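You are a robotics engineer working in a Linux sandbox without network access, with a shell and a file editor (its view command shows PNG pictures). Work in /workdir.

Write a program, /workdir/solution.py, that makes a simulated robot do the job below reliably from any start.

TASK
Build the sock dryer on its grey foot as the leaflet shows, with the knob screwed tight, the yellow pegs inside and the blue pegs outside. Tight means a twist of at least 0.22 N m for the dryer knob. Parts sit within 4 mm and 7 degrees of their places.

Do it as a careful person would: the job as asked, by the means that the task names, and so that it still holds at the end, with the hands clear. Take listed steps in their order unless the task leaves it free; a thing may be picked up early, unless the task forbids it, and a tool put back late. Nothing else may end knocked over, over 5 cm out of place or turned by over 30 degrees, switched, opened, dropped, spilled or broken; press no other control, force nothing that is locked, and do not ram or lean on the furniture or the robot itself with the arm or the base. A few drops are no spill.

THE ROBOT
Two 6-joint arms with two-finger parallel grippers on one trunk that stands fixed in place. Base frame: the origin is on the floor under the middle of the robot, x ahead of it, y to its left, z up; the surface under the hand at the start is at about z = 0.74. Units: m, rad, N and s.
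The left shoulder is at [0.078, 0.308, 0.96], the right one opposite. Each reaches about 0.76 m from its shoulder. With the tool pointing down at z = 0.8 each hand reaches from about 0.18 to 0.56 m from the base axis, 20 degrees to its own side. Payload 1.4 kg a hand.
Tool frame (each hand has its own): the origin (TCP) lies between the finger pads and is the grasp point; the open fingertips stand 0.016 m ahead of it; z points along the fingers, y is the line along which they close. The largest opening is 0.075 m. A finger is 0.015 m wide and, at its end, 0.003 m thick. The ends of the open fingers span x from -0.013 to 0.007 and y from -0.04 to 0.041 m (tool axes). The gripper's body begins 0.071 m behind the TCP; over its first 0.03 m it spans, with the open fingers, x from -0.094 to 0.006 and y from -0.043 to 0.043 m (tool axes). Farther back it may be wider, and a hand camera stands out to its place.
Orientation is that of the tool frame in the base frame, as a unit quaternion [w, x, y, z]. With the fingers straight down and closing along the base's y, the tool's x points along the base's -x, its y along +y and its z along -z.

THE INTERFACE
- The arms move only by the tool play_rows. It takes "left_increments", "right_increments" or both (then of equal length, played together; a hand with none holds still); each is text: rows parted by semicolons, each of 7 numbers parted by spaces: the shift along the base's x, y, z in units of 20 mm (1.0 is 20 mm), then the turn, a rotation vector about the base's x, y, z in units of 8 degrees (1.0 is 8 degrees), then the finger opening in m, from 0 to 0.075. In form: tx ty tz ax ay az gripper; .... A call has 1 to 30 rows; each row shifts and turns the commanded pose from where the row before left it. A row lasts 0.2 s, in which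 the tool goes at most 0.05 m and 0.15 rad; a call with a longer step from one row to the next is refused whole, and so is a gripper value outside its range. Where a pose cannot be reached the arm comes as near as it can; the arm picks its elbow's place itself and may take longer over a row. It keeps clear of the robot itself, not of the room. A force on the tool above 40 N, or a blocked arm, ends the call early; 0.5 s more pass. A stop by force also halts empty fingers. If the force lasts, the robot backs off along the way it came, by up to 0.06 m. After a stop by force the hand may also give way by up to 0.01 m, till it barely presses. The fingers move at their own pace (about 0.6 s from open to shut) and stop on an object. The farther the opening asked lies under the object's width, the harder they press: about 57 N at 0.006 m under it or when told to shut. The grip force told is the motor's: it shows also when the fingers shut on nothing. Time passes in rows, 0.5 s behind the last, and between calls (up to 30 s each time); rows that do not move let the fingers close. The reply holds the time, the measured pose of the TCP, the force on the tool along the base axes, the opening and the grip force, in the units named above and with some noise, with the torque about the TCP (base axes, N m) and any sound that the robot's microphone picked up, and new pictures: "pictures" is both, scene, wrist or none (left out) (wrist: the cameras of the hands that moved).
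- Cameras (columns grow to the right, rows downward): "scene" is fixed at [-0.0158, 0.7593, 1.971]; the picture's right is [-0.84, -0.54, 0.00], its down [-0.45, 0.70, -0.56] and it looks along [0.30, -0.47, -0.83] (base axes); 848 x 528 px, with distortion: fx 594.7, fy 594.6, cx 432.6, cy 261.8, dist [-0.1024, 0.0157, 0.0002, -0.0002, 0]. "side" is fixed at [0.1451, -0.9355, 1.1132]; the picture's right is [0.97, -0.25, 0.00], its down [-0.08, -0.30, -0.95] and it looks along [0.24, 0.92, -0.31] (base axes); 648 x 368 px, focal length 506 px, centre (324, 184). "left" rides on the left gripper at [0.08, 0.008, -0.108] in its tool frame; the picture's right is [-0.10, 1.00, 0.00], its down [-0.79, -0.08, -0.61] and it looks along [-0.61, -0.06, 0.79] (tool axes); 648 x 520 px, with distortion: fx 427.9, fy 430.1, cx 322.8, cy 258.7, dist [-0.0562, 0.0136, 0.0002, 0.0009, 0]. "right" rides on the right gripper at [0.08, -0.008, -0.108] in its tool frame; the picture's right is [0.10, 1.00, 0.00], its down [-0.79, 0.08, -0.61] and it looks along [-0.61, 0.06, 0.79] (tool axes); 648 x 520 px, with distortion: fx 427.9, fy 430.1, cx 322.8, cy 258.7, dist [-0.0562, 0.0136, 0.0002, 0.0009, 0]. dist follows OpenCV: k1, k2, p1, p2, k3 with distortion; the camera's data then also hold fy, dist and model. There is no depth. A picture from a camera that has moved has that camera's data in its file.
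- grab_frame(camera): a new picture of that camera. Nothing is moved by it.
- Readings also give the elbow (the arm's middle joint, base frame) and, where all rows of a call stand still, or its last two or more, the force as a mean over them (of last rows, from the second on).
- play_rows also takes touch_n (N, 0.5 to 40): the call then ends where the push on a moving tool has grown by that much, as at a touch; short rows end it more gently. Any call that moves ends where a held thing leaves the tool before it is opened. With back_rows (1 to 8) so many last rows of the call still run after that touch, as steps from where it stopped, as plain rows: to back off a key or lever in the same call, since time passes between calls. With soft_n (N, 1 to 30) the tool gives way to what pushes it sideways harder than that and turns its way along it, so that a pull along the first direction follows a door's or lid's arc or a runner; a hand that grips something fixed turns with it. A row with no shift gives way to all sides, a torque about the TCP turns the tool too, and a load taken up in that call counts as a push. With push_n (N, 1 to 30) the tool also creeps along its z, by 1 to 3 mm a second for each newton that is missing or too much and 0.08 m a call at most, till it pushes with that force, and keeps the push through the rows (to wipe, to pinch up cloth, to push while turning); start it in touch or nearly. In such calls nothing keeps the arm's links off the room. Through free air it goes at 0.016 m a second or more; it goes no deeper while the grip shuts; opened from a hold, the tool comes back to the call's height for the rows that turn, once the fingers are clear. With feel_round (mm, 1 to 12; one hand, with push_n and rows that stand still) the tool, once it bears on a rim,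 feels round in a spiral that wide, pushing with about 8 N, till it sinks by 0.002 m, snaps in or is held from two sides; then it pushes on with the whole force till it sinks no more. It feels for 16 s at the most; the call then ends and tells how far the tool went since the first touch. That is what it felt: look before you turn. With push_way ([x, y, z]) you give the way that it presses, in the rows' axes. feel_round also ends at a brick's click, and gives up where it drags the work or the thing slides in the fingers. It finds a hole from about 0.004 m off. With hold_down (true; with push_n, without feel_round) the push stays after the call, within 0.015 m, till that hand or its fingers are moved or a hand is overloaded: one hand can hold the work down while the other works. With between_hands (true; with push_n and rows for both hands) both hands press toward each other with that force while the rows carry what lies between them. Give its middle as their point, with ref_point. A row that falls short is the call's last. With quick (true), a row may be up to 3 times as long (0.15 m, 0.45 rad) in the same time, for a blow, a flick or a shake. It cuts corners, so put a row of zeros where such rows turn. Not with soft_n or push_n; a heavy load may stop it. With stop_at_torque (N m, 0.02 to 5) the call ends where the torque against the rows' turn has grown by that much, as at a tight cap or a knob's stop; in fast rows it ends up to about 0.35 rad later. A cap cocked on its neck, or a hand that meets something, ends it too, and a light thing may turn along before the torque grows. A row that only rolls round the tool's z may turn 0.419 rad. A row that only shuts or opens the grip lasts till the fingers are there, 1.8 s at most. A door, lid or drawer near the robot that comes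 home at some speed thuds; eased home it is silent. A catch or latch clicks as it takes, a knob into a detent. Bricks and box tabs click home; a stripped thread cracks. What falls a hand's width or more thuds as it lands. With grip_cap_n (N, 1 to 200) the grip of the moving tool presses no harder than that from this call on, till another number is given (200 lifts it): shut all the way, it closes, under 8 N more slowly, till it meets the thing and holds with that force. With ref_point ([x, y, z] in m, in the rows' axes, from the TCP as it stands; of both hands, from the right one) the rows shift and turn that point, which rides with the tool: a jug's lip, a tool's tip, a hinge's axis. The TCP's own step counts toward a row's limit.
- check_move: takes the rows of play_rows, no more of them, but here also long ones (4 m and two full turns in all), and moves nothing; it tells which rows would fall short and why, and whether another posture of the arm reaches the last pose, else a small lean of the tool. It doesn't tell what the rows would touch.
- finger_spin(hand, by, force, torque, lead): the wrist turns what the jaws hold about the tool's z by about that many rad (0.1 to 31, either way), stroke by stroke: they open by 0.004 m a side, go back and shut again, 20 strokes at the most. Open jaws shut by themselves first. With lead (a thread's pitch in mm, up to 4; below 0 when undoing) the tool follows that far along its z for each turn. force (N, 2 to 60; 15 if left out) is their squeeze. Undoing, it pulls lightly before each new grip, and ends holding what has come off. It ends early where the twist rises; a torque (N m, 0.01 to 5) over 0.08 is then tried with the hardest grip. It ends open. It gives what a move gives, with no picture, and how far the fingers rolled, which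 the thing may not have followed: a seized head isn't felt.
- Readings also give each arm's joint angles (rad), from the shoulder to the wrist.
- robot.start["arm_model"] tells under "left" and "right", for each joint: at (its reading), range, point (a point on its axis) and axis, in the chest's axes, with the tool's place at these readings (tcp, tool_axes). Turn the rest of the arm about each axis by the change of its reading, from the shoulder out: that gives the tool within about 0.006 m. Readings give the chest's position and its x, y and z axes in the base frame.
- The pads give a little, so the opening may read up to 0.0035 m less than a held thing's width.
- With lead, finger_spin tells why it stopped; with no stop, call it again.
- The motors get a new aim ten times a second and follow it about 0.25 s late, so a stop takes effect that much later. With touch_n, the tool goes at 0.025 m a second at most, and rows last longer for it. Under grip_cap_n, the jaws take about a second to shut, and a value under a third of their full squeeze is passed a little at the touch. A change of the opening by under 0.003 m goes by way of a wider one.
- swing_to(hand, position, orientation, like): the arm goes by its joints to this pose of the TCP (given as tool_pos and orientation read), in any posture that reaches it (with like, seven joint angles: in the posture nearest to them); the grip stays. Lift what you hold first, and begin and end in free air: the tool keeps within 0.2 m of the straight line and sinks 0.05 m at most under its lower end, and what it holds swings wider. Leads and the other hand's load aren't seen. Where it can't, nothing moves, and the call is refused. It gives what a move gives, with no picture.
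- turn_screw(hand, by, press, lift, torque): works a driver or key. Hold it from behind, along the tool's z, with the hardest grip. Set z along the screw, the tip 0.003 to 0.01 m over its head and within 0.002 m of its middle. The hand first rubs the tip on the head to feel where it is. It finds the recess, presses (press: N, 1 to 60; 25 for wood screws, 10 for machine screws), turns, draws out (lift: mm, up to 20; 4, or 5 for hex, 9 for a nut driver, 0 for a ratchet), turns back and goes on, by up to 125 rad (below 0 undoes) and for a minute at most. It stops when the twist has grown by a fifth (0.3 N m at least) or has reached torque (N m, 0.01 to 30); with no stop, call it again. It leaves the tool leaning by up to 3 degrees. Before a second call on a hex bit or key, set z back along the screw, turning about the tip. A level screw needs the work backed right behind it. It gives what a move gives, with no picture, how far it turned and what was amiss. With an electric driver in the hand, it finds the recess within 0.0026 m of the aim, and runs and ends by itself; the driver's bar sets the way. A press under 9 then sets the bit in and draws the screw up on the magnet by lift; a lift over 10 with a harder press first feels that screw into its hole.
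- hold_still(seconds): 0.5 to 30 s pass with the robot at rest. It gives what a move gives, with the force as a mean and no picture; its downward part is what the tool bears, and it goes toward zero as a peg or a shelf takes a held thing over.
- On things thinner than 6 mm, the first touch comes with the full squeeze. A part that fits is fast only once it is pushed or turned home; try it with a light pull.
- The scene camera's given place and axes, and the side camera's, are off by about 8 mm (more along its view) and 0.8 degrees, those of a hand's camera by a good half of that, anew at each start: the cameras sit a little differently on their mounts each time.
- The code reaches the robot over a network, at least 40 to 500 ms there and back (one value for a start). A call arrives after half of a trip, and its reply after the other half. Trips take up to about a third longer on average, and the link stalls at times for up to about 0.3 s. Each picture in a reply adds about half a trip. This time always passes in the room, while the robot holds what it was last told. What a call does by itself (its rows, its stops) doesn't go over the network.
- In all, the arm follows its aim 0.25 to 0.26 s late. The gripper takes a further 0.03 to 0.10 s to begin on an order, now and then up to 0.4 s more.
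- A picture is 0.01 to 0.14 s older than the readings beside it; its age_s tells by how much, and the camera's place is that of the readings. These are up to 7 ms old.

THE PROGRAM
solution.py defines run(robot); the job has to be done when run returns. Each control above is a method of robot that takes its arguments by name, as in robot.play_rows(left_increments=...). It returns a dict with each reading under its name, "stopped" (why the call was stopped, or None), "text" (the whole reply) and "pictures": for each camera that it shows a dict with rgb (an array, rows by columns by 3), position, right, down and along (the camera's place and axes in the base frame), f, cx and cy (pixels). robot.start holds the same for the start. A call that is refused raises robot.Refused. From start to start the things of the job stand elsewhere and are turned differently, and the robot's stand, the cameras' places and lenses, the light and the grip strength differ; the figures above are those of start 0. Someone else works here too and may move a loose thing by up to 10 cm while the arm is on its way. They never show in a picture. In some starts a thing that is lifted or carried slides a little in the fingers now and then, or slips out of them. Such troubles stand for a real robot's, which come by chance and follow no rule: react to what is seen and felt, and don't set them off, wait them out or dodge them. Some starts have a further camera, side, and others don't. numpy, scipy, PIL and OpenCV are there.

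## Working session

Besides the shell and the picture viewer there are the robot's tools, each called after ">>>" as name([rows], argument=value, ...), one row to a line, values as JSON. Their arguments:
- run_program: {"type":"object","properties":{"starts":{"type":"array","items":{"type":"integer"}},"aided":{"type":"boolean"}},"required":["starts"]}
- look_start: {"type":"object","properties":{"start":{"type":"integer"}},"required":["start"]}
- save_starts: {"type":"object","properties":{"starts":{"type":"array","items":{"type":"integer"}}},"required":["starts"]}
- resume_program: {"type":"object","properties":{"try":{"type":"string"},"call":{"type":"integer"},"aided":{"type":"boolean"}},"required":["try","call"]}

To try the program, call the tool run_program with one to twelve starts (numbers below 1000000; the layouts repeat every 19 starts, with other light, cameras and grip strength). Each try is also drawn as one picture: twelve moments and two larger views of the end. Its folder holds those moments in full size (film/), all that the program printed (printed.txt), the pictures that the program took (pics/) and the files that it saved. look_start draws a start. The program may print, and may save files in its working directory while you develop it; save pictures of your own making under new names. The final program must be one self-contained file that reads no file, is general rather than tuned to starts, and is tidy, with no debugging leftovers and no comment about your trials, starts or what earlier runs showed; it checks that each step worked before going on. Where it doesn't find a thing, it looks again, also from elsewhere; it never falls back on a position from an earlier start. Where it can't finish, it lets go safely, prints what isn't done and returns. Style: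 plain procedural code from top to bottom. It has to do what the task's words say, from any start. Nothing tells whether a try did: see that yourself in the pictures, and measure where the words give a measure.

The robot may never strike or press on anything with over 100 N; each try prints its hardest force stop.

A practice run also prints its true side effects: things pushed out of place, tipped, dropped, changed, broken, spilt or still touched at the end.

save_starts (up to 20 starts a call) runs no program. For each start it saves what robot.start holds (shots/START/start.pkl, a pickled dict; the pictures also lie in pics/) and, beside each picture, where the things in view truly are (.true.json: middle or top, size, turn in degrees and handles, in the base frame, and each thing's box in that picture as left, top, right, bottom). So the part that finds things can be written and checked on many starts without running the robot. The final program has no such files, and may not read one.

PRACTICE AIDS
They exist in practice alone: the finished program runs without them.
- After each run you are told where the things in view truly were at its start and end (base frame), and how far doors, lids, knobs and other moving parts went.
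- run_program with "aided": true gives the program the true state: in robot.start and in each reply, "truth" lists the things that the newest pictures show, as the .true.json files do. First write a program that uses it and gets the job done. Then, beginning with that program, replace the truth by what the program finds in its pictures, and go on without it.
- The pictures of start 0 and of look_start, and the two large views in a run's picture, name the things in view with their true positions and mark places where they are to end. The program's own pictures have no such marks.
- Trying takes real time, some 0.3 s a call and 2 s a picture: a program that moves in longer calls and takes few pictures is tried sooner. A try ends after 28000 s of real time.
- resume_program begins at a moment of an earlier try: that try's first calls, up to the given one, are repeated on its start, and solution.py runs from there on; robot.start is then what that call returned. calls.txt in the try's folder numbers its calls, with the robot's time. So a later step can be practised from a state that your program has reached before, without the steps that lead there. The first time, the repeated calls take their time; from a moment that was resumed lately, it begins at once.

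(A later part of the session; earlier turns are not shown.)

```bash
cd /workdir && cat src/30_vision.py src/35_calibrate.py
```

```text
# ---------------------------------------------------------------- fitting drawings to pictures

VAGUE = np.diag(np.repeat([0.05, 0.5], 3) ** -2)
NO_FIT = dict(score=0, match=0, count=0, shown=0)


def ramp(value, low, high):
    return np.clip((value - low) / (high - low), 0, 1)


def chroma(rgb, blur):
    g = np.log(cv2.GaussianBlur(rgb.astype(np.float32), (0, 0), blur) + 4)
    return g[..., 0] - g[..., 1], g[..., 2] - g[..., 1]


def layers(pic):
    """The picture's tones (times 50) and how much each pixel has of each colour (0 to 255)."""
    if 'layers' not in pic:
        g = np.sqrt(pic['rgb'].astype(np.float32) / 255 + 0.01) * 100
        tones = g @ np.array([[1 / 3, 1.5, 0.75], [1 / 3, -1.5, 0.75], [1 / 3, 0, -1.5]], np.float32)
        a, b = (c - np.float32(t) for c, t in zip(chroma(pic['rgb'], 0.9), HANDS[pic['hand']]['table_colour']))
        yellow = ramp(-b, 0.5, 0.75) * ramp(a, 0, 0.1)
        colours = [ramp(-a, 0.12, 0.3) * ramp(b, 0.26, 0.19),
                   ramp(a + b, 0.05, 0.12) * ramp(np.abs(a - 0.08), 0.16, 0.1) * ramp(np.abs(b - 0.13), 0.19, 0.14),
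                   yellow, ramp(b, 0.25, 0.4) * ramp(-a, 0, 0.12), ramp(a, 0.15, 0.24) * ramp(-b, 0.05, 0.15) * (1 - yellow),
                   ramp(a, 0.1, 0.2) * ramp(b, 0.3, 0.45)]
        pic['layers'] = (cv2.GaussianBlur(tones, (0, 0), 0.6) * 50).astype(np.int16), (np.array(colours) * 255).astype(np.uint8)
    return pic['layers']


def project(pic, X):
    """Pixels of the points X, given in the camera's frame."""
    x, y = (X[..., k] / np.maximum(X[..., 2], 1e-4) for k in (0, 1))
    k1, k2, p1, p2 = pic.get('dist', np.zeros(5))[:4]
    r2 = np.minimum(x * x + y * y, 2.0)
    s = 1 + k1 * r2 + k2 * r2 * r2
    return np.stack([pic['f'] * (x * s + 2 * p1 * x * y + p2 * (r2 + 2 * x * x)) + pic['cx'],
                     pic.get('fy', pic['f']) * (y * s + p1 * (r2 + 2 * y * y) + 2 * p2 * x * y) + pic['cy']], -1)


def sight_line(pic, uv):
    K = np.array([[pic['f'], 0, pic['cx']], [0, pic.get('fy', pic['f']), pic['cy']], [0, 0, 1.0]])
    xy = cv2.undistortPoints(np.array([[uv]], float), K, np.array(pic.get('dist', np.zeros(5)), float))
    return np.r_[xy.ravel(), 1]


def in_picture(pic, X, uv, border=3):
    height, width = pic['rgb'].shape[:2]
    return (X[..., 2] > 0.02) & (uv > border).all(-1) & (uv < [width - 1 - border, height - 1 - border]).all(-1)


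def hidden(eye, X, solids, grow=-0.0003):
    """Which of the points X have one of the solids between them and the eye."""
    ray = X - eye
    out = np.zeros(len(X), bool)
    for planes in solids:
        speed = ray @ planes[:, :3].T
        speed[np.abs(speed) < 1e-12] = 1e-12
        t = -(planes[:, :3] @ eye + planes[:, 3] - grow) / speed
        enter, leave = np.where(speed < 0, t, 0).max(1), np.where(speed > 0, t, 9).min(1)
        out |= (enter < leave) & (enter < 1 - 0.001 / norm(ray)) & (leave > 0)
    return out


def covered(pic, X, covers):
    """Which points (base frame) are behind one of the covers: (solids, pose, margin)."""
    out = np.zeros(len(X), bool)
    for solids, T, grow in covers:
        back = inv(T)
        out[~out] = hidden(carry(back, pic['T'][:3, 3]), carry(back, X[~out]), solids, grow)
    return out


def outline(pic, model, T, covers):
    """The model's visible edge points: rows, points (part frame), pixels, outward normals, whether a crease."""
    E = model['edges']
    along, A, B, radius, kind = E[:, 3:6], E[:, 6:9], E[:, 9:12], E[:, 12:13], E[:, 13]
    view = inv(pic['T']) @ T
    eye = inv(view)[:3, 3]
    v = unit(eye - E[:, :3])
    a, b, end_on = (A * v).sum(1), (B * v).sum(1), (along * v).sum(1)
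    out = unit(np.cross(along, v))
    out *= np.where(kind == ROUND, A[:, 0], np.sign((out * (A + B)).sum(1)))[:, None]
    toward = unit(v - along * end_on[:, None])
    s = np.clip(radius / np.maximum(((eye - E[:, :3]) * toward).sum(1), 1e-4)[:, None], 0, 0.9)
    crease = (a > 0) & (b > 0) & (kind != ROUND)
    X = E[:, :3] + radius * np.where(crease[:, None], unit(A + B), out * np.sqrt(1 - s * s) + toward * s)
    uv = project(pic, carry(view, X))
    facing = (kind == ROUND) | (np.where(kind == CONCAVE, np.minimum(a, b), np.maximum(a, b)) > 0.12)
    rows = np.nonzero(facing & (np.abs(end_on) < 0.97) & in_picture(pic, carry(view, X), uv))[0]
    rows = rows[~hidden(eye, X[rows], model['solids'])]
    rows = rows[~covered(pic, carry(T, X[rows]), covers)]
    X, uv = X[rows], uv[rows]
    tangent, outward = (project(pic, carry(view, X + 1e-4 * d[rows])) - uv for d in (along, out))
    normal = unit(tangent[:, ::-1] * [1, -1])
    normal *= np.where((outward * normal).sum(1) < 0, -1, 1)[:, None]
    return rows, X, uv, normal, crease[rows]


def colour_at(pic, colour, uv):
    maps = layers(pic)[1]
    u, v = (np.clip(uv[..., k].round().astype(int), 0, maps.shape[2 - k] - 1) for k in (0, 1))
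    return maps[colour, v, u] / 255


def nearest_edges(pic, uv, normal, colour, crease, span):
    """For each point: the offset of the likeliest edge along its normal, and how far to trust it."""
    s = np.arange(-span - 1.5, span + 1.6, 0.5)
    track = uv[:, None] + s[None, :, None] * normal[:, None]
    tones = 0
    for k in (-1.5, 0, 1.5):
        at = (track + k * (normal[:, ::-1] * [1, -1])[:, None]).astype(np.float32)
        tones = tones + cv2.remap(layers(pic)[0], at[..., 0], at[..., 1], cv2.INTER_LINEAR, borderMode=cv2.BORDER_REPLICATE) / 150
    slope = norm(tones[:, 2:] - tones[:, :-2])
    inside, outside = (colour_at(pic, colour[:, None], track[:, 2:-2] + k * normal[:, None]) for k in (-2.2, 2.2))
    liking = (0.3 + 0.7 * inside) * (1 - 0.4 * outside * ~crease[:, None])
    peak = (slope[:, 1:-1] >= slope[:, 2:]) & (slope[:, 1:-1] > slope[:, :-2])
    merit = peak * np.sqrt(np.minimum(slope[:, 1:-1], 12)) * liking * np.exp(-0.5 * (s[2:-2] / (0.6 * span)) ** 2)
    k, r = merit.argmax(1), np.arange(len(uv))
    before, top, after = slope[r, k], slope[r, k + 1], slope[r, k + 2]
    offset = s[k + 2] + np.clip(0.25 * (before - after) / np.minimum(before - 2 * top + after, -1e-6), -0.5, 0.5)
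    return offset, ramp(top, 0.5, 2.5) * (merit.max(1) > 0), inside[r, k]


def fit(pic, model, guess, axes, doubt, covers, start=None, spans=(6, 4, 3, 2, 2)):
    """Refines a pose. doubt: how far the guess may be off along and about the axes of the frame 'axes'."""
    to_camera, from_part = inv(pic['T']) @ axes, inv(axes) @ guess
    x = np.zeros(6) if start is None else twist(inv(axes) @ start @ inv(from_part))
    prior = np.diag(np.asarray(doubt, float) ** -2)
    for span in spans:
        rows, X, uv, normal, crease = outline(pic, model, axes @ delta(x) @ from_part, covers)
        if len(rows) < 12:
            return dict(NO_FIT, T=guess)
        offset, trust, inside = nearest_edges(pic, uv, normal, model['edges'][rows, 14].astype(int), crease, span)
        J = np.array([((project(pic, carry(to_camera @ delta(x + e) @ from_part, X)) - uv) * normal).sum(1) / 1e-6
                      for e in np.eye(6) * 1e-6]).T
        share, step = np.where(crease, 0.35, 1.0), np.zeros(6)
        for power in (1, 1, 2, 2):
            weight = 0.5 * trust * share * (0.4 + 0.6 * inside) / (1 + ((J @ step - offset) / (0.25 * span)) ** 2) ** power
            H = J.T @ (J * weight[:, None])
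            step = np.linalg.solve(H + prior, J.T @ (weight * offset) - prior @ x)
        x = x + step
    good = ramp(np.abs(J @ step - offset), 1.3, 0.6) * ramp(trust, 0, 0.4) * share
    unbiased = x + np.linalg.solve(H + VAGUE, J.T @ (weight * (offset - J @ step)))
    return dict(T=axes @ delta(x) @ from_part, score=(good * (0.3 + 0.7 * ramp(inside, 0, 0.5))).sum() / share.sum(),
                match=good.sum() / share.sum(), count=good.sum(), shown=len(rows),
                strain=np.sqrt(x @ prior @ x), axes=axes, spread=np.linalg.inv(H + prior),
                unbiased=axes @ delta(unbiased) @ from_part, information=H + VAGUE)


def scan(pic, model, poses, reach, covers):
    """Slides each pose over the picture by up to reach pixels; gives (match, pose), the best first."""
    drawn = [(T, outline(pic, model, T, covers)) for T in poses]
    drawn = [(T, o) for T, o in drawn if len(o[0]) >= 12]
    if not drawn:
        return []
    tones, colours = layers(pic)
    pixels = np.vstack([o[2] for _, o in drawn])
    corner = pixels.min(0).astype(int) - 5 - reach
    size = pixels.max(0).astype(int) + 6 + reach - corner
    used = np.unique(model['edges'][:, 14]).astype(int)
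    move = np.c_[np.eye(2), -corner].astype(np.float32)
    patch = cv2.warpAffine(tones, move, tuple(size), borderMode=cv2.BORDER_REPLICATE).astype(np.float32) / 50
    patch = cv2.GaussianBlur(patch, (0, 0), 0.8)
    gx, gy = cv2.Sobel(patch, -1, 1, 0, scale=1 / 8), cv2.Sobel(patch, -1, 0, 1, scale=1 / 8)
    power = (gx * gx + gy * gy).sum(2)
    gain = 1 / ((np.sqrt(power) + 1e-3) * (np.sqrt(power) + 1.5))
    tint = cv2.warpAffine(colours[used].max(0), move, tuple(size)).astype(np.float32) / 255
    field = cv2.GaussianBlur(np.dstack([(gx * gx - gy * gy).sum(2) * gain, 2 * (gx * gy).sum(2) * gain, tint]), (0, 0), 1.0)
    found = []
    for T, (_, X, uv, normal, crease) in drawn:
        stencil = np.zeros((*(size - 2 * reach)[::-1], 3), np.float32)
        share = np.where(crease, 0.35, 1.0)
        for layer, side, value in ((0, 0, normal[:, 0] ** 2 - normal[:, 1] ** 2), (1, 0, 2 * normal.prod(1)),
                                   (2, -2.5, 0.5), (2, 3, -0.25 * ~crease)):
            u, v = (uv + side * normal - corner - reach).round().astype(int).T
            np.add.at(stencil[..., layer], (v, u), value * share / (share.sum() + 15))
        _, match, _, at = cv2.minMaxLoc(cv2.matchTemplate(field, stencil, cv2.TM_CCORR))
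        middle = carry(inv(pic['T']) @ T, X.mean(0))
        moved = sight_line(pic, project(pic, middle) + at - reach) * middle[2]
        found.append((match, shift(pic['T'][:3, :3] @ (moved - middle)) @ T))
    return sorted(found, key=lambda f: -f[0])


def take_picture(hand, pic=None):
    """A new picture of the hand's camera, with the camera's pose as well as it is known."""
    pic = dict(pic or STATE['robot'].grab_frame(camera=hand)['pictures'][hand], hand=hand)
    read = delta(twist(frame(pic['right'], pic['down'], pic['along'], pic['position']))) @ inv(CAMERA_MOUNT[hand])
    take_reading(hand, joints(hand, read))
    pic.update(q=HANDS[hand]['q'], width=HANDS[hand]['width'], other_tool=tool(OTHER[hand]), other_width=HANDS[OTHER[hand]]['width'])
    return place_camera(pic)


def place_camera(pic):
    pic['tool'] = tool_at(pic['hand'], pic['q'])
    pic['T'] = pic['tool'] @ HANDS[pic['hand']]['mount']
    return pic


def in_view(pic, points, covers):
    """Pixels of the points (base frame), and which of them are in view."""
    X = carry(inv(pic['T']), points)
    uv = project(pic, X)
    seen = in_picture(pic, X, uv) & (norm(X) < 0.62)
    seen[seen] = ~covered(pic, points[seen], covers)
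    return uv, seen


def own_covers(pic, margin=0.6 * MM):
    return [(gripper_solids(pic['width']), pic['tool'], margin), (TRUNK_SOLIDS, EYE, 0.005)]


def learn_table_colour(hand, pictures):
    """Colours are judged against the bare table's."""
    grid = np.mgrid[0.2:0.62:0.01, -0.55:0.55:0.01, TABLE:TABLE + 0.5].reshape(3, -1).T
    samples = []
    for pic in pictures:
        uv, seen = in_view(pic, grid, own_covers(pic, 2 * MM))
        u, v = uv[seen].astype(int).T
        samples.append(np.stack([c[v, u] for c in chroma(pic['rgb'], 1.5)], -1))
    samples = np.vstack(samples)
    colour = max(samples[::25], key=lambda s: (norm(samples - s) < 0.04).sum())
    HANDS[hand]['table_colour'] = np.median(samples[norm(samples - colour) < 0.06], axis=0)


def learn_mount(hand, pictures):
    """Finds from the fingers' outline how the camera sits on the gripper."""
    fits = []
    for pic in pictures:
        model = draw_fingers(pic['width'])
        _, start = scan(pic, model, [pic['tool'] @ shift(UP * z) for z in np.arange(-16, 17, 2) * MM], 40, [])[0]
        found = fit(pic, model, pic['tool'], pic['T'], [0.006] * 3 + [0.005] * 3, [], start)
        fits.append((found['score'], twist(inv(found['T']) @ pic['T'])))
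    fits.sort(key=lambda f: -f[0])
    HANDS[hand]['mount'] = delta(np.median([f[1] for f in fits[:3]], axis=0))


TRUNK = (-30, 0, 192, 437, 840, 863)
TRUNK_SOLIDS = [hull(block_corners(TRUNK))]


# ---------------------------------------------------------------- calibrating the arms on things at rest
# Each thing at rest has a mark. All sightings of all marks give the arms' errors and the marks' poses together.

ON_TABLE = np.array([0.05, 0.05, 0.0003, 0.003, 0.003, 0.5])
SIGHTING_NOISE = np.diag(np.repeat([0.0005, 0.003], 3) ** 2)


def middle_of(part):
    return carry(part['T'], part['model']['middle'])


def error_about(point, T, reference):
    """Shift and turn (base axes, about the point) that take the reference pose to T."""
    return twist(shift(-point) @ T @ inv(reference) @ shift(point))


def set_pose(name, T):
    """Moves a thing together with all that rests on it."""
    change = T @ inv(PARTS[name]['T'])
    PARTS[name]['T'] = T
    for other, part in PARTS.items():
        if part['on'] == name:
            set_pose(other, change @ part['T'])


def new_mark(name, doubt=ON_TABLE):
    part = PARTS[name]
    part['mark'] = dict(T=part['T'], first=part['T'], middle=middle_of(part), doubt=doubt)


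def sensitivity(hand, q, point):
    """How a point that rides with the tool shifts and turns with each of the arm's errors."""
    errors, T = HANDS[hand]['errors'], tool_at(hand, q)
    return np.array([error_about(point, tool_at(hand, q, errors + e), T) for e in np.diag(ERROR_SIZES) * 1e-3]).T / 1e-3


def add_sighting(pic, mark, found):
    STATE['sightings'].append(dict(
        hand=pic['hand'], q=pic['q'], seen=inv(pic['tool']) @ found['unbiased'], mark=mark,
        weight=np.linalg.inv(np.linalg.inv(found['information']) + SIGHTING_NOISE),
        slope=sensitivity(pic['hand'], pic['q'], mark['middle'])))


def error_prior(hand):
    """Errors count in units of their usual size; together they leave the TCP near its reading."""
    if 'prior' not in HANDS[hand]:
        places = [(0.3, 0.3, 0.8), (0.5, 0.3, 0.8), (0.35, 0.05, 0.8), (0.3, 0.1, 1.0), (0.3, 0.4, 0.95)]
        postures = [joints(hand, pointing(np.multiply(p, [1, SIDE[hand], 1]), 0, 0.1)) for p in places]
        slopes = np.vstack([sensitivity(hand, q, tool_at(hand, q)[:3, 3])[:3] for q in postures]) / 0.007
        HANDS[hand]['prior'] = np.eye(len(ERROR_SIZES)) + slopes.T @ slopes
    return HANDS[hand]['prior']


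def calibrate(rounds=2):
    """Robust least squares over all sightings."""
    marks = list({id(s['mark']): s['mark'] for s in STATE['sightings']}.values())
    n = len(ERROR_SIZES)
    columns = {'left': np.arange(n), 'right': np.arange(n, 2 * n)}
    columns.update({id(mark): 2 * n + 6 * k + np.arange(6) for k, mark in enumerate(marks)})
    for _ in range(rounds):
        H, g = np.zeros((2 * n + 6 * len(marks),) * 2), np.zeros(2 * n + 6 * len(marks))
        terms = [(columns[h], np.eye(n), error_prior(h), HANDS[h]['errors'] / ERROR_SIZES) for h in SIDE]
        terms += [(columns[id(m)], np.eye(6), np.diag(m['doubt'] ** -2), error_about(m['middle'], m['T'], m['first']))
                  for m in marks]
        for hand in SIDE:
            own = [s for s in STATE['sightings'] if s['hand'] == hand]
            for s, T in zip(own, tool_at(hand, np.reshape([s['q'] for s in own], (-1, 6)))):
                miss = error_about(s['mark']['middle'], T @ s['seen'], s['mark']['T'])
                s['miss'] = np.sqrt(miss @ s['weight'] @ miss)
                terms.append((np.r_[columns[hand], columns[id(s['mark'])]], np.c_[s['slope'], -np.eye(6)],
                              s['weight'] / (1 + (s['miss'] / 4) ** 2), miss))
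        for at, J, weight, miss in terms:
            H[np.ix_(at, at)] += J.T @ weight @ J
            g[at] -= J.T @ weight @ miss
        step = np.linalg.solve(H, g)
        for hand in SIDE:
            HANDS[hand]['errors'] = HANDS[hand]['errors'] + step[columns[hand]] * ERROR_SIZES
        for m in marks:
            m['T'] = shift(m['middle']) @ delta(step[columns[id(m)]]) @ shift(-m['middle']) @ m['T']
    for name, part in PARTS.items():
        if part['mark']:
            set_pose(name, part['mark']['T'])
    for hand, H in HANDS.items():
        take_reading(hand, H['motors'])
```

```bash
cd /workdir && cat src/50_find.py
```

```text
# ---------------------------------------------------------------- finding things

CELL = 0.005
GRID = np.stack(np.meshgrid(np.arange(0.15, 0.84, CELL), np.arange(-0.64, 0.66, CELL), indexing='ij'), -1)
ROUGH = [0.04, 0.04, 0.025, 0.07, 0.07, 0.15]
FINE = [0.006, 0.006, 0.002, 0.012, 0.012, 0.12]
FIXTURES = ('stand', 'rack', 'block', 'leaflet')


def lying(kind, pose, height):
    """A resting pose with the model's middle over the origin at this height (mm)."""
    return shift(UP * height * MM) @ pose @ shift(-MODELS[kind]['middle'])


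def turns(count, period=2 * np.pi):
    return turn(2, np.arange(count) * period / count)


def either_way(poses):
    return [turn(2, yaw * DEG) @ T for T in poses for yaw in (-3, 3, 177, 183)]


SQUARE = list(turns(8, np.pi / 2))
AS_LAID_OUT = dict(
    foot=SQUARE, dish=[EYE], hub=SQUARE, knob=[EYE], block=SQUARE, stand=either_way([EYE]), rack=[EYE], leaflet=[EYE],
    arm=either_way([lying('arm', turn(0, np.pi / 2), 9), lying('arm', turn(0, -np.pi / 2), 9),
                    lying('arm', turn(1, 11 * DEG), 6.4), lying('arm', EYE, 19.5)]))
FALLEN = dict(
    arm=either_way([lying('arm', turn(0, np.pi), 14.5)]), hub=[lying('hub', T @ turn(0, np.pi), 11) for T in SQUARE],
    knob=[lying('knob', turn(0, np.pi), 9.5)], post=either_way([lying('post', turn(1, np.pi / 2), 8)]),
    **{colour: either_way([lying(colour, turn(1, 92.5 * DEG) @ turn(2, np.pi / 2), 5.9), lying(colour, turn(1, 83 * DEG), 7.6)])
       for colour in ('yellow', 'blue')})
# What gives a kind away from above: colours, their height, and patches (x, y, hx, hy) of them; hy = 0 is a disc.
CUES = dict(foot=([PLAIN], 0.018, [(0, 0, 66, 0)]), dish=([TEAL], 0.01, [(0, 0, 114, 0)]), hub=([TEAL], 0.014, [(0, 0, 28, 0)]),
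            knob=([TEAL], 0.009, [(0, 0, 20, 0)]), block=([WOOD], 0.025, [(0, 0, 42, 0)]), arm=([PLAIN], 0.016, [(0, 0, 54, 9)]),
            stand=([YELLOW, BLUE], 0.075, [(*T[:2, 3] / MM, 11, 8) for T in STAND_PLACES]),
            rack=([WOOD], 0.014, [(0, s * 30, 90, 7) for s in (1, -1)]), leaflet=([PLAIN], 0.002, [(12, 0, 12, 213)]),
            post=([PLAIN], 0.012, [(0, 0, 100, 8)]), yellow=([YELLOW], 0.008, [(0, 0, 30, 7)]), blue=([BLUE], 0.008, [(0, 0, 30, 7)]))


def add_part(name, kind, T, on=None):
    PARTS[name] = dict(kind=kind, model=MODELS[kind], T=T, on=on, state='fixed' if kind in FIXTURES else 'loose', mark=None,
                       failed=0, misses=0, homes=[])


def riders(name):
    return [other for other, part in PARTS.items() if part['on'] == name and part['state'] == 'loose']


def appearance(name):
    """The drawing to fit for a thing, and the things in it: the stand has its pegs' heads, the block its post."""
    part = PARTS[name]
    others = riders(name) if part['kind'] in ('stand', 'block') else []
    return joined(part['model'], [(HEADS.get(PARTS[o]['kind'], PARTS[o]['model']), inv(part['T']) @ PARTS[o]['T'])
                                  for o in others]), [name, *others]


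def as_laid_out(kind):
    if kind == 'leaflet':
        return dict(MODELS[kind], solids=[])
    if kind == 'stand':
        return joined(MODELS[kind], [(HEADS[colour], T) for colour, T in zip(STAND_PEGS, STAND_PLACES)])
    return joined(MODELS[kind], [(MODELS['post'], POST_IN_BLOCK)] if kind == 'block' else [])


def covers_for(pic, middle, size, leave_out=(), margin=0.8 * MM):
    """All that may hide a thing of this size from the camera."""
    eye = pic['T'][:3, 3]
    way = middle - eye
    covers = own_covers(pic) + [(gripper_solids(pic['other_width']), pic['other_tool'], 0.003)]
    for name, part in PARTS.items():
        to = middle_of(part) - eye
        along = np.clip(to @ way / (way @ way), 0, 1)
        if name not in leave_out and norm(to - along * way) < part['model']['size'] + size + 0.005:
            covers.append((part['model']['solids'], part['T'], margin))
    return covers


def from_above(pictures, colours, height):
    """How much of the colours the pictures show at each cell of the grid, and how often the cell was seen."""
    points = np.c_[GRID.reshape(-1, 2), np.full(GRID[..., 0].size, height)]
    total, count = np.zeros(len(points)), np.zeros(len(points))
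    for pic in pictures:
        covers = own_covers(pic, 3 * MM) + [(p['model']['solids'], p['T'], 0.008 if name == 'leaflet' else 0.003)
                                            for name, p in PARTS.items() if name != 'rack' and p['on'] != 'stand']
        uv, seen = in_view(pic, points, covers)
        total[seen] += np.max([colour_at(pic, colour, uv[seen]) for colour in colours], 0)
        count += seen
    return (total / np.maximum(count, 1)).reshape(GRID.shape[:2]), count.reshape(GRID.shape[:2])


def proposals(pictures, cue, level=TABLE):
    """Places where the pictures show the cue with other colours round it: (match, pose), the best first."""
    colours, height, patches = cue
    amount, count = from_above(pictures, colours, level + height)
    reach = int(max(np.hypot(abs(x) + hx, abs(y) + hy) for x, y, hx, hy in patches) * MM / CELL) + 8
    cells = np.stack(np.meshgrid(*[np.arange(-reach, reach + 1) * CELL] * 2, [0], indexing='ij'), -1)[:, :, 0]
    blocks = np.array([(*patch, -999, 999) for patch in patches]) * MM
    yaws = np.arange(-90, 90, 6) * DEG if patches[0][3] else np.zeros(1)
    seen = (count > 0).astype(np.float32)
    matches = []
    for yaw in yaws:
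        local = cells @ turn(2, yaw)[:3, :3]
        out = block_distance(blocks, local)
        inside, around = out < 0.001, (out > 0.007) & (out < 0.02 + 0.1 * height)
        if patches[0][3] > 100:
            around &= local[..., 0] < 0.015
        match = 0
        for sign, area in ((1, inside), (-1, around)):
            kernel = (area / area.sum()).astype(np.float32)
            known = cv2.filter2D(seen, -1, kernel, borderType=cv2.BORDER_CONSTANT)
            match = match + sign * cv2.filter2D(amount.astype(np.float32), -1, kernel, borderType=cv2.BORDER_CONSTANT) / (0.25 + 0.75 * known)
        matches.append(match)
    best, which = np.max(matches, 0), np.argmax(matches, 0)
    peaks = np.argwhere((best >= cv2.dilate(best, np.ones((7, 7), np.uint8))) & (best > 0.22))
    return sorted([(best[i, j], shift([*GRID[i, j], level]) @ turn(2, yaws[which[i, j]])) for i, j in peaks], key=lambda p: -p[0])


def range_to(pic, point):
    return norm(point - pic['T'][:3, 3])


def at_height(pic, T, point, height):
    """Slides a pose along the line of sight till its point (part frame) is at this height."""
    at = carry(T, point)
    way = at - pic['T'][:3, 3]
    return shift(way * (height - at[2]) / min(way[2], -0.05)) @ T


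def track(pic, model, guess, doubt, reach, leave_out=()):
    """Fits a drawing that is expected within reach (m) of the guess."""
    middle = carry(guess, model['middle'])
    covers = covers_for(pic, middle, model['size'] + reach, leave_out)
    best = scan(pic, model, [guess], int(min(reach * pic['f'] / range_to(pic, middle), 70)) + 2, covers)
    if not best:
        return dict(NO_FIT, T=guess)
    return fit(pic, model, guess, shift(middle), doubt, covers, best[0][1], (10, 8, 6, 4, 3, 2, 2) if reach > 0.02 else (6, 4, 3, 2, 2))


def best_views(pictures, model, T, leave_out=()):
    """The pictures that show a good share of the thing, the best first."""
    middle, points = carry(T, model['middle']), carry(T, model['edges'][::3, :3])
    shares = [in_view(pic, points, covers_for(pic, middle, model['size'], leave_out))[1].mean() for pic in pictures]
    order = np.argsort([range_to(pic, middle) - 0.6 * share for pic, share in zip(pictures, shares)])
    return [pictures[k] for k in order if shares[k] > 0.35]


def identify(pictures, model, place, rests, rough=False, leave_out=()):
    """Tries the resting poses at a place. Gives how well the pictures bear out the best, its pose and its fits."""
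    views = best_views(pictures, model, place @ rests[0], leave_out)[:9 if rough else 4]
    doubt = ROUGH if rough else FINE
    best = (0, None, [])
    for pic in views[:2]:
        middle = carry(place @ rests[0], model['middle'])
        covers = covers_for(pic, middle, model['size'] + 0.02, leave_out)
        reach = int(min((0.04 if rough else 0.018) * pic['f'] / range_to(pic, middle), 60))
        tried = [(*hit, rest) for rest in rests for hit in scan(pic, model, [place @ rest], reach, covers)]
        for _, T, rest in sorted(tried, key=lambda t: -t[0])[:3]:
            T = at_height(pic, T, model['middle'], carry(place @ rest, model['middle'])[2])
            first = fit(pic, model, T, shift(carry(T, model['middle'])), doubt, covers, None, (10, 8, 6, 4, 3, 2))
            if first['score'] < 0.35:
                continue
            base = first['T'] @ inv(rest)
            T = shift([*base[:2, 3], place[2, 3]]) @ turn(2, heading(base)) @ rest
            fits = [(view, track(view, model, T, doubt, 0.05 if rough else 0.006, leave_out)) for view in views]
            support = sum(f['score'] * f['shown'] for _, f in fits) / (30 + sum(f['shown'] for _, f in fits))
            best = max(best, (support, T, fits), key=lambda b: b[0])
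        if best[0] > 0.7:
            break
    return best


def note(name, T, fits, doubt=ON_TABLE):
    """Takes a thing's new place and lets its sightings count in the calibration."""
    set_pose(name, T)
    new_mark(name, doubt)
    for pic, found in fits:
        if found['score'] > 0.55 and found['count'] > 30:
            add_sighting(pic, PARTS[name]['mark'], found)


def names_of(kind):
    return [name for name, part in PARTS.items() if part['kind'] == kind]


def missing():
    return [kind for kind, wanted in WANTED.items() if len(names_of(kind)) < wanted and kind not in STATE['absent']]


def fitted(kind):
    return [name for name in names_of(kind) if PARTS[name]['state'] == 'fitted']


def forget(name):
    for other in [other for other, part in PARTS.items() if part['on'] == name]:
        forget(other)
    del PARTS[name]


def taken(model, T):
    """Whether a known thing fills the place of this one."""
    balls = stuffing(model)
    return clearance((carry(T, balls[:, :3]), balls[:, 3])) < -0.007


def discover(pictures, kind, sure, first_time):
    """Adds the missing things of a kind. At first all lie as laid out; later they may have fallen, also into the dish."""
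    rough = first_time and kind in ('foot', 'dish', 'stand')
    rests = AS_LAID_OUT.get(kind, []) + ([] if first_time else FALLEN.get(kind, []))
    groups = [[pic] for pic in pictures] if rough else [pictures]
    places = [p for group in groups for p in proposals(group, CUES[kind])[:10]]
    if kind in FALLEN and 'dish' in PARTS and not first_time:
        dish = PARTS['dish']['T']
        places += [p for p in proposals(pictures, CUES[kind], dish[2, 3] + 0.0032) if norm((p[1] - dish)[:2, 3]) < 0.11]
    doubtful = []
    for _, place in sorted(places, key=lambda p: -p[0])[:4 + 2 * WANTED[kind]] if rests else []:
        if kind in missing() and all(norm(middle_of(PARTS[o]) - place[:3, 3]) > 0.03 for o in names_of(kind)):
            found = identify(pictures, as_laid_out(kind), place, rests, rough)
            if found[0] > 0.65:
                enter(pictures, kind, found, rough)
            elif found[0] > sure:
                doubtful.append(found)
    for found in sorted(doubtful, key=lambda f: -f[0]):
        enter(pictures, kind, found, rough)


def enter(pictures, kind, found, rough):
    _, T, fits = found
    if kind not in missing() or kind in FALLEN and taken(MODELS[kind], T):
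        return
    name = kind if WANTED[kind] == 1 else next(kind + str(k) for k in range(9) if kind + str(k) not in PARTS)
    add_part(name, kind, T)
    note(name, T, [] if kind == 'leaflet' else fits)
    if kind == 'block':
        add_part('post', 'post', T @ POST_IN_BLOCK, on=name)
    if kind == 'stand':
        for k, (colour, place) in enumerate(zip(STAND_PEGS, STAND_PLACES)):
            add_part(colour + str(k), colour, T @ place, on=name)
    calibrate(8 if rough else 2)
    for pic in pictures:
        place_camera(pic)


# The large things come first: they calibrate the arms for the small ones.
WANTED = dict(foot=1, dish=1, stand=1, block=1, leaflet=1, hub=1, knob=1, rack=1, arm=4, post=1, yellow=4, blue=4)


def discover_all(pictures, sure, first_time):
    for kind in WANTED:
        if kind in missing():
            discover(pictures, kind, sure, first_time)


# ---------------------------------------------------------------- looking

SURVEY = [((0.23, 0.38, 0.96), -70, 0), ((0.29, 0.17, 1.0), -30, -2), ((0.36, 0.16, 0.97), -15, 14),
          ((0.36, 0.42, 0.98), 5, 12), ((0.24, 0.22, 0.96), 70, 0)]


def view_merit(hand, T, points, leave_out):
    """The share of the points that the hand's camera would see from the tool pose T."""
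    pic = dict(HANDS[hand]['lens'], tool=T, T=T @ HANDS[hand]['mount'], width=OPEN,
               other_tool=tool(OTHER[hand]), other_width=HANDS[OTHER[hand]]['width'])
    middle = points.mean(0)
    return in_view(pic, points, covers_for(pic, middle, norm(points - middle).max(), leave_out, 0.003))[1].mean()


def viewpoint(hand, points, near, far, leave_out=(), liking=lambda sight: -0.3 * sight[:, 2]):
    """A free tool pose from which the camera sees the points well, and its merit. liking judges lines of sight."""
    random, count, middle = STATE['random'], 1500, points.mean(0)
    R = pointing(np.zeros((count, 3)), random.uniform(-np.pi, np.pi, count), random.uniform(-30, 50, count) * DEG)
    R = R @ turn(0, random.normal(0, 0.15, count))
    rays = unit(np.c_[random.uniform(-0.12, 0.12, count), random.uniform(-0.35, 0.1, count), np.ones(count)])
    poses = shift(middle - carry(R @ HANDS[hand]['mount'] @ shift(rays * random.uniform(near, far, (count, 1))), np.zeros(3))) @ R
    poses[0] = tool(hand)
    q = joints_for(hand, poses, 2)
    way = middle - (poses @ HANDS[hand]['mount'])[:, :3, 3]
    merit = liking(unit(way)) - 1.5 * norm(way) - 0.25 * norm((q - HANDS[hand]['q']) * JOINT_REACH) + np.minimum(slack(q), 0.25)
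    order, best = np.argsort(-merit)[slack(q[np.argsort(-merit)]) > 0.08], []
    for first in range(0, len(order), 150):
        if len(best) < 30:
            some = order[first:first + 150]
            balls = arm_balls(hand, q[some], poses[some], OPEN)
            best += list(some[(clearance(balls) > 0.026) & (gap_to_other_hand(hand, balls) > 0.044)][:40])
    return max([(merit[k] + 2 * view_merit(hand, poses[k], points, leave_out), poses[k]) for k in best],
               key=lambda v: v[0], default=(-9, None))


def free_hands():
    return [hand for hand in SIDE if not HANDS[hand]['holds']]


def picture_of(points, near=0.2, far=0.36, leave_out=(), **options):
    """Takes a picture of the points with the free hand that can see them best."""
    for farther in (0, 0.08, 0.18):
        views = [(*viewpoint(hand, points, near + farther / 2, far + farther, leave_out, **options), hand) for hand in free_hands()]
        _, T, hand = max(views, key=lambda v: v[0])
        if T is not None:
            break
    else:
        raise Trouble('no place to look from')
    if norm(twist(inv(tool(hand)) @ T)) > 0.01:
        travel(hand, T)
    if HANDS[hand]['opening'] < OPEN:
        fingers(hand, OPEN)
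    return take_picture(hand)


def next_to_see(pictures, kind, near, tried):
    """Points round the likeliest place of a missing thing: where its colour shows, or where no picture has looked."""
    colours, height, _ = CUES[kind]
    amount, count = from_above(pictures, colours, TABLE + height)
    points = np.dstack([GRID, np.full(count.shape, TABLE + height)])
    bare = clearance((points.reshape(-1, 1, 3) + UP * 0.004, np.zeros(1))).reshape(count.shape) > 0.004
    bare &= (GRID[..., 0] > 0.165) & (GRID[..., 0] < 0.76) & (np.abs(GRID[..., 1]) < 0.56)
    interest = cv2.GaussianBlur(bare * (amount * 5 + (count == 0)), (0, 0), 0.04 / CELL)
    interest *= 1 / (1 + (norm(GRID - near[:2]) / (0.6 if near[2] == 0 else 0.12)) ** 2)
    for place in tried:
        interest *= 1 - 0.9 * np.exp(-0.5 * (norm(GRID - place) / 0.06) ** 2)
    tried.append(GRID.reshape(-1, 2)[interest.argmax()])
    return points[::3, ::3][(bare & (norm(GRID - tried[-1]) < 0.09))[::3, ::3]]


def search(pictures, near=(0.35, 0, 0), first_time=False):
    """Looks from one place after another till all things are known."""
    tried = []
    for attempt in range(12):
        if pictures:
            discover_all(pictures, 0.65 if attempt < 3 else 0.55 if attempt < 7 else 0.47, first_time)
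        if not missing():
            return
        try:
            pictures.append(picture_of(next_to_see(pictures, missing()[0], np.array(near), tried), 0.24, 0.4))
        except Trouble as trouble:
            print('looking elsewhere:', trouble)
    print('not found so far:', ', '.join(missing()))
    STATE['absent'] += [kind for kind in missing() if kind in ('rack', 'leaflet')]


def survey(robot):
    """Both hands look over the table from a few places high above it."""
    pictures = [take_picture(hand, robot.start['pictures'][hand]) for hand in SIDE]
    for position, yaw, lean in SURVEY:
        poses = {hand: pointing(np.multiply(position, [1, s, 1]), yaw * s * DEG, lean * DEG) for hand, s in SIDE.items()}
        if follow({hand: paced(hand, straight(hand, poses[hand])) for hand in SIDE}):
            raise Trouble('stopped while looking round')
        pictures += [take_picture(hand) for hand in SIDE]
    for hand in SIDE:
        own = [pic for pic in pictures if pic['hand'] == hand]
        learn_table_colour(hand, own)
        learn_mount(hand, own[:4])
        HANDS[hand]['lens'] = own[0]
    search([place_camera(pic) for pic in pictures], first_time=True)
```

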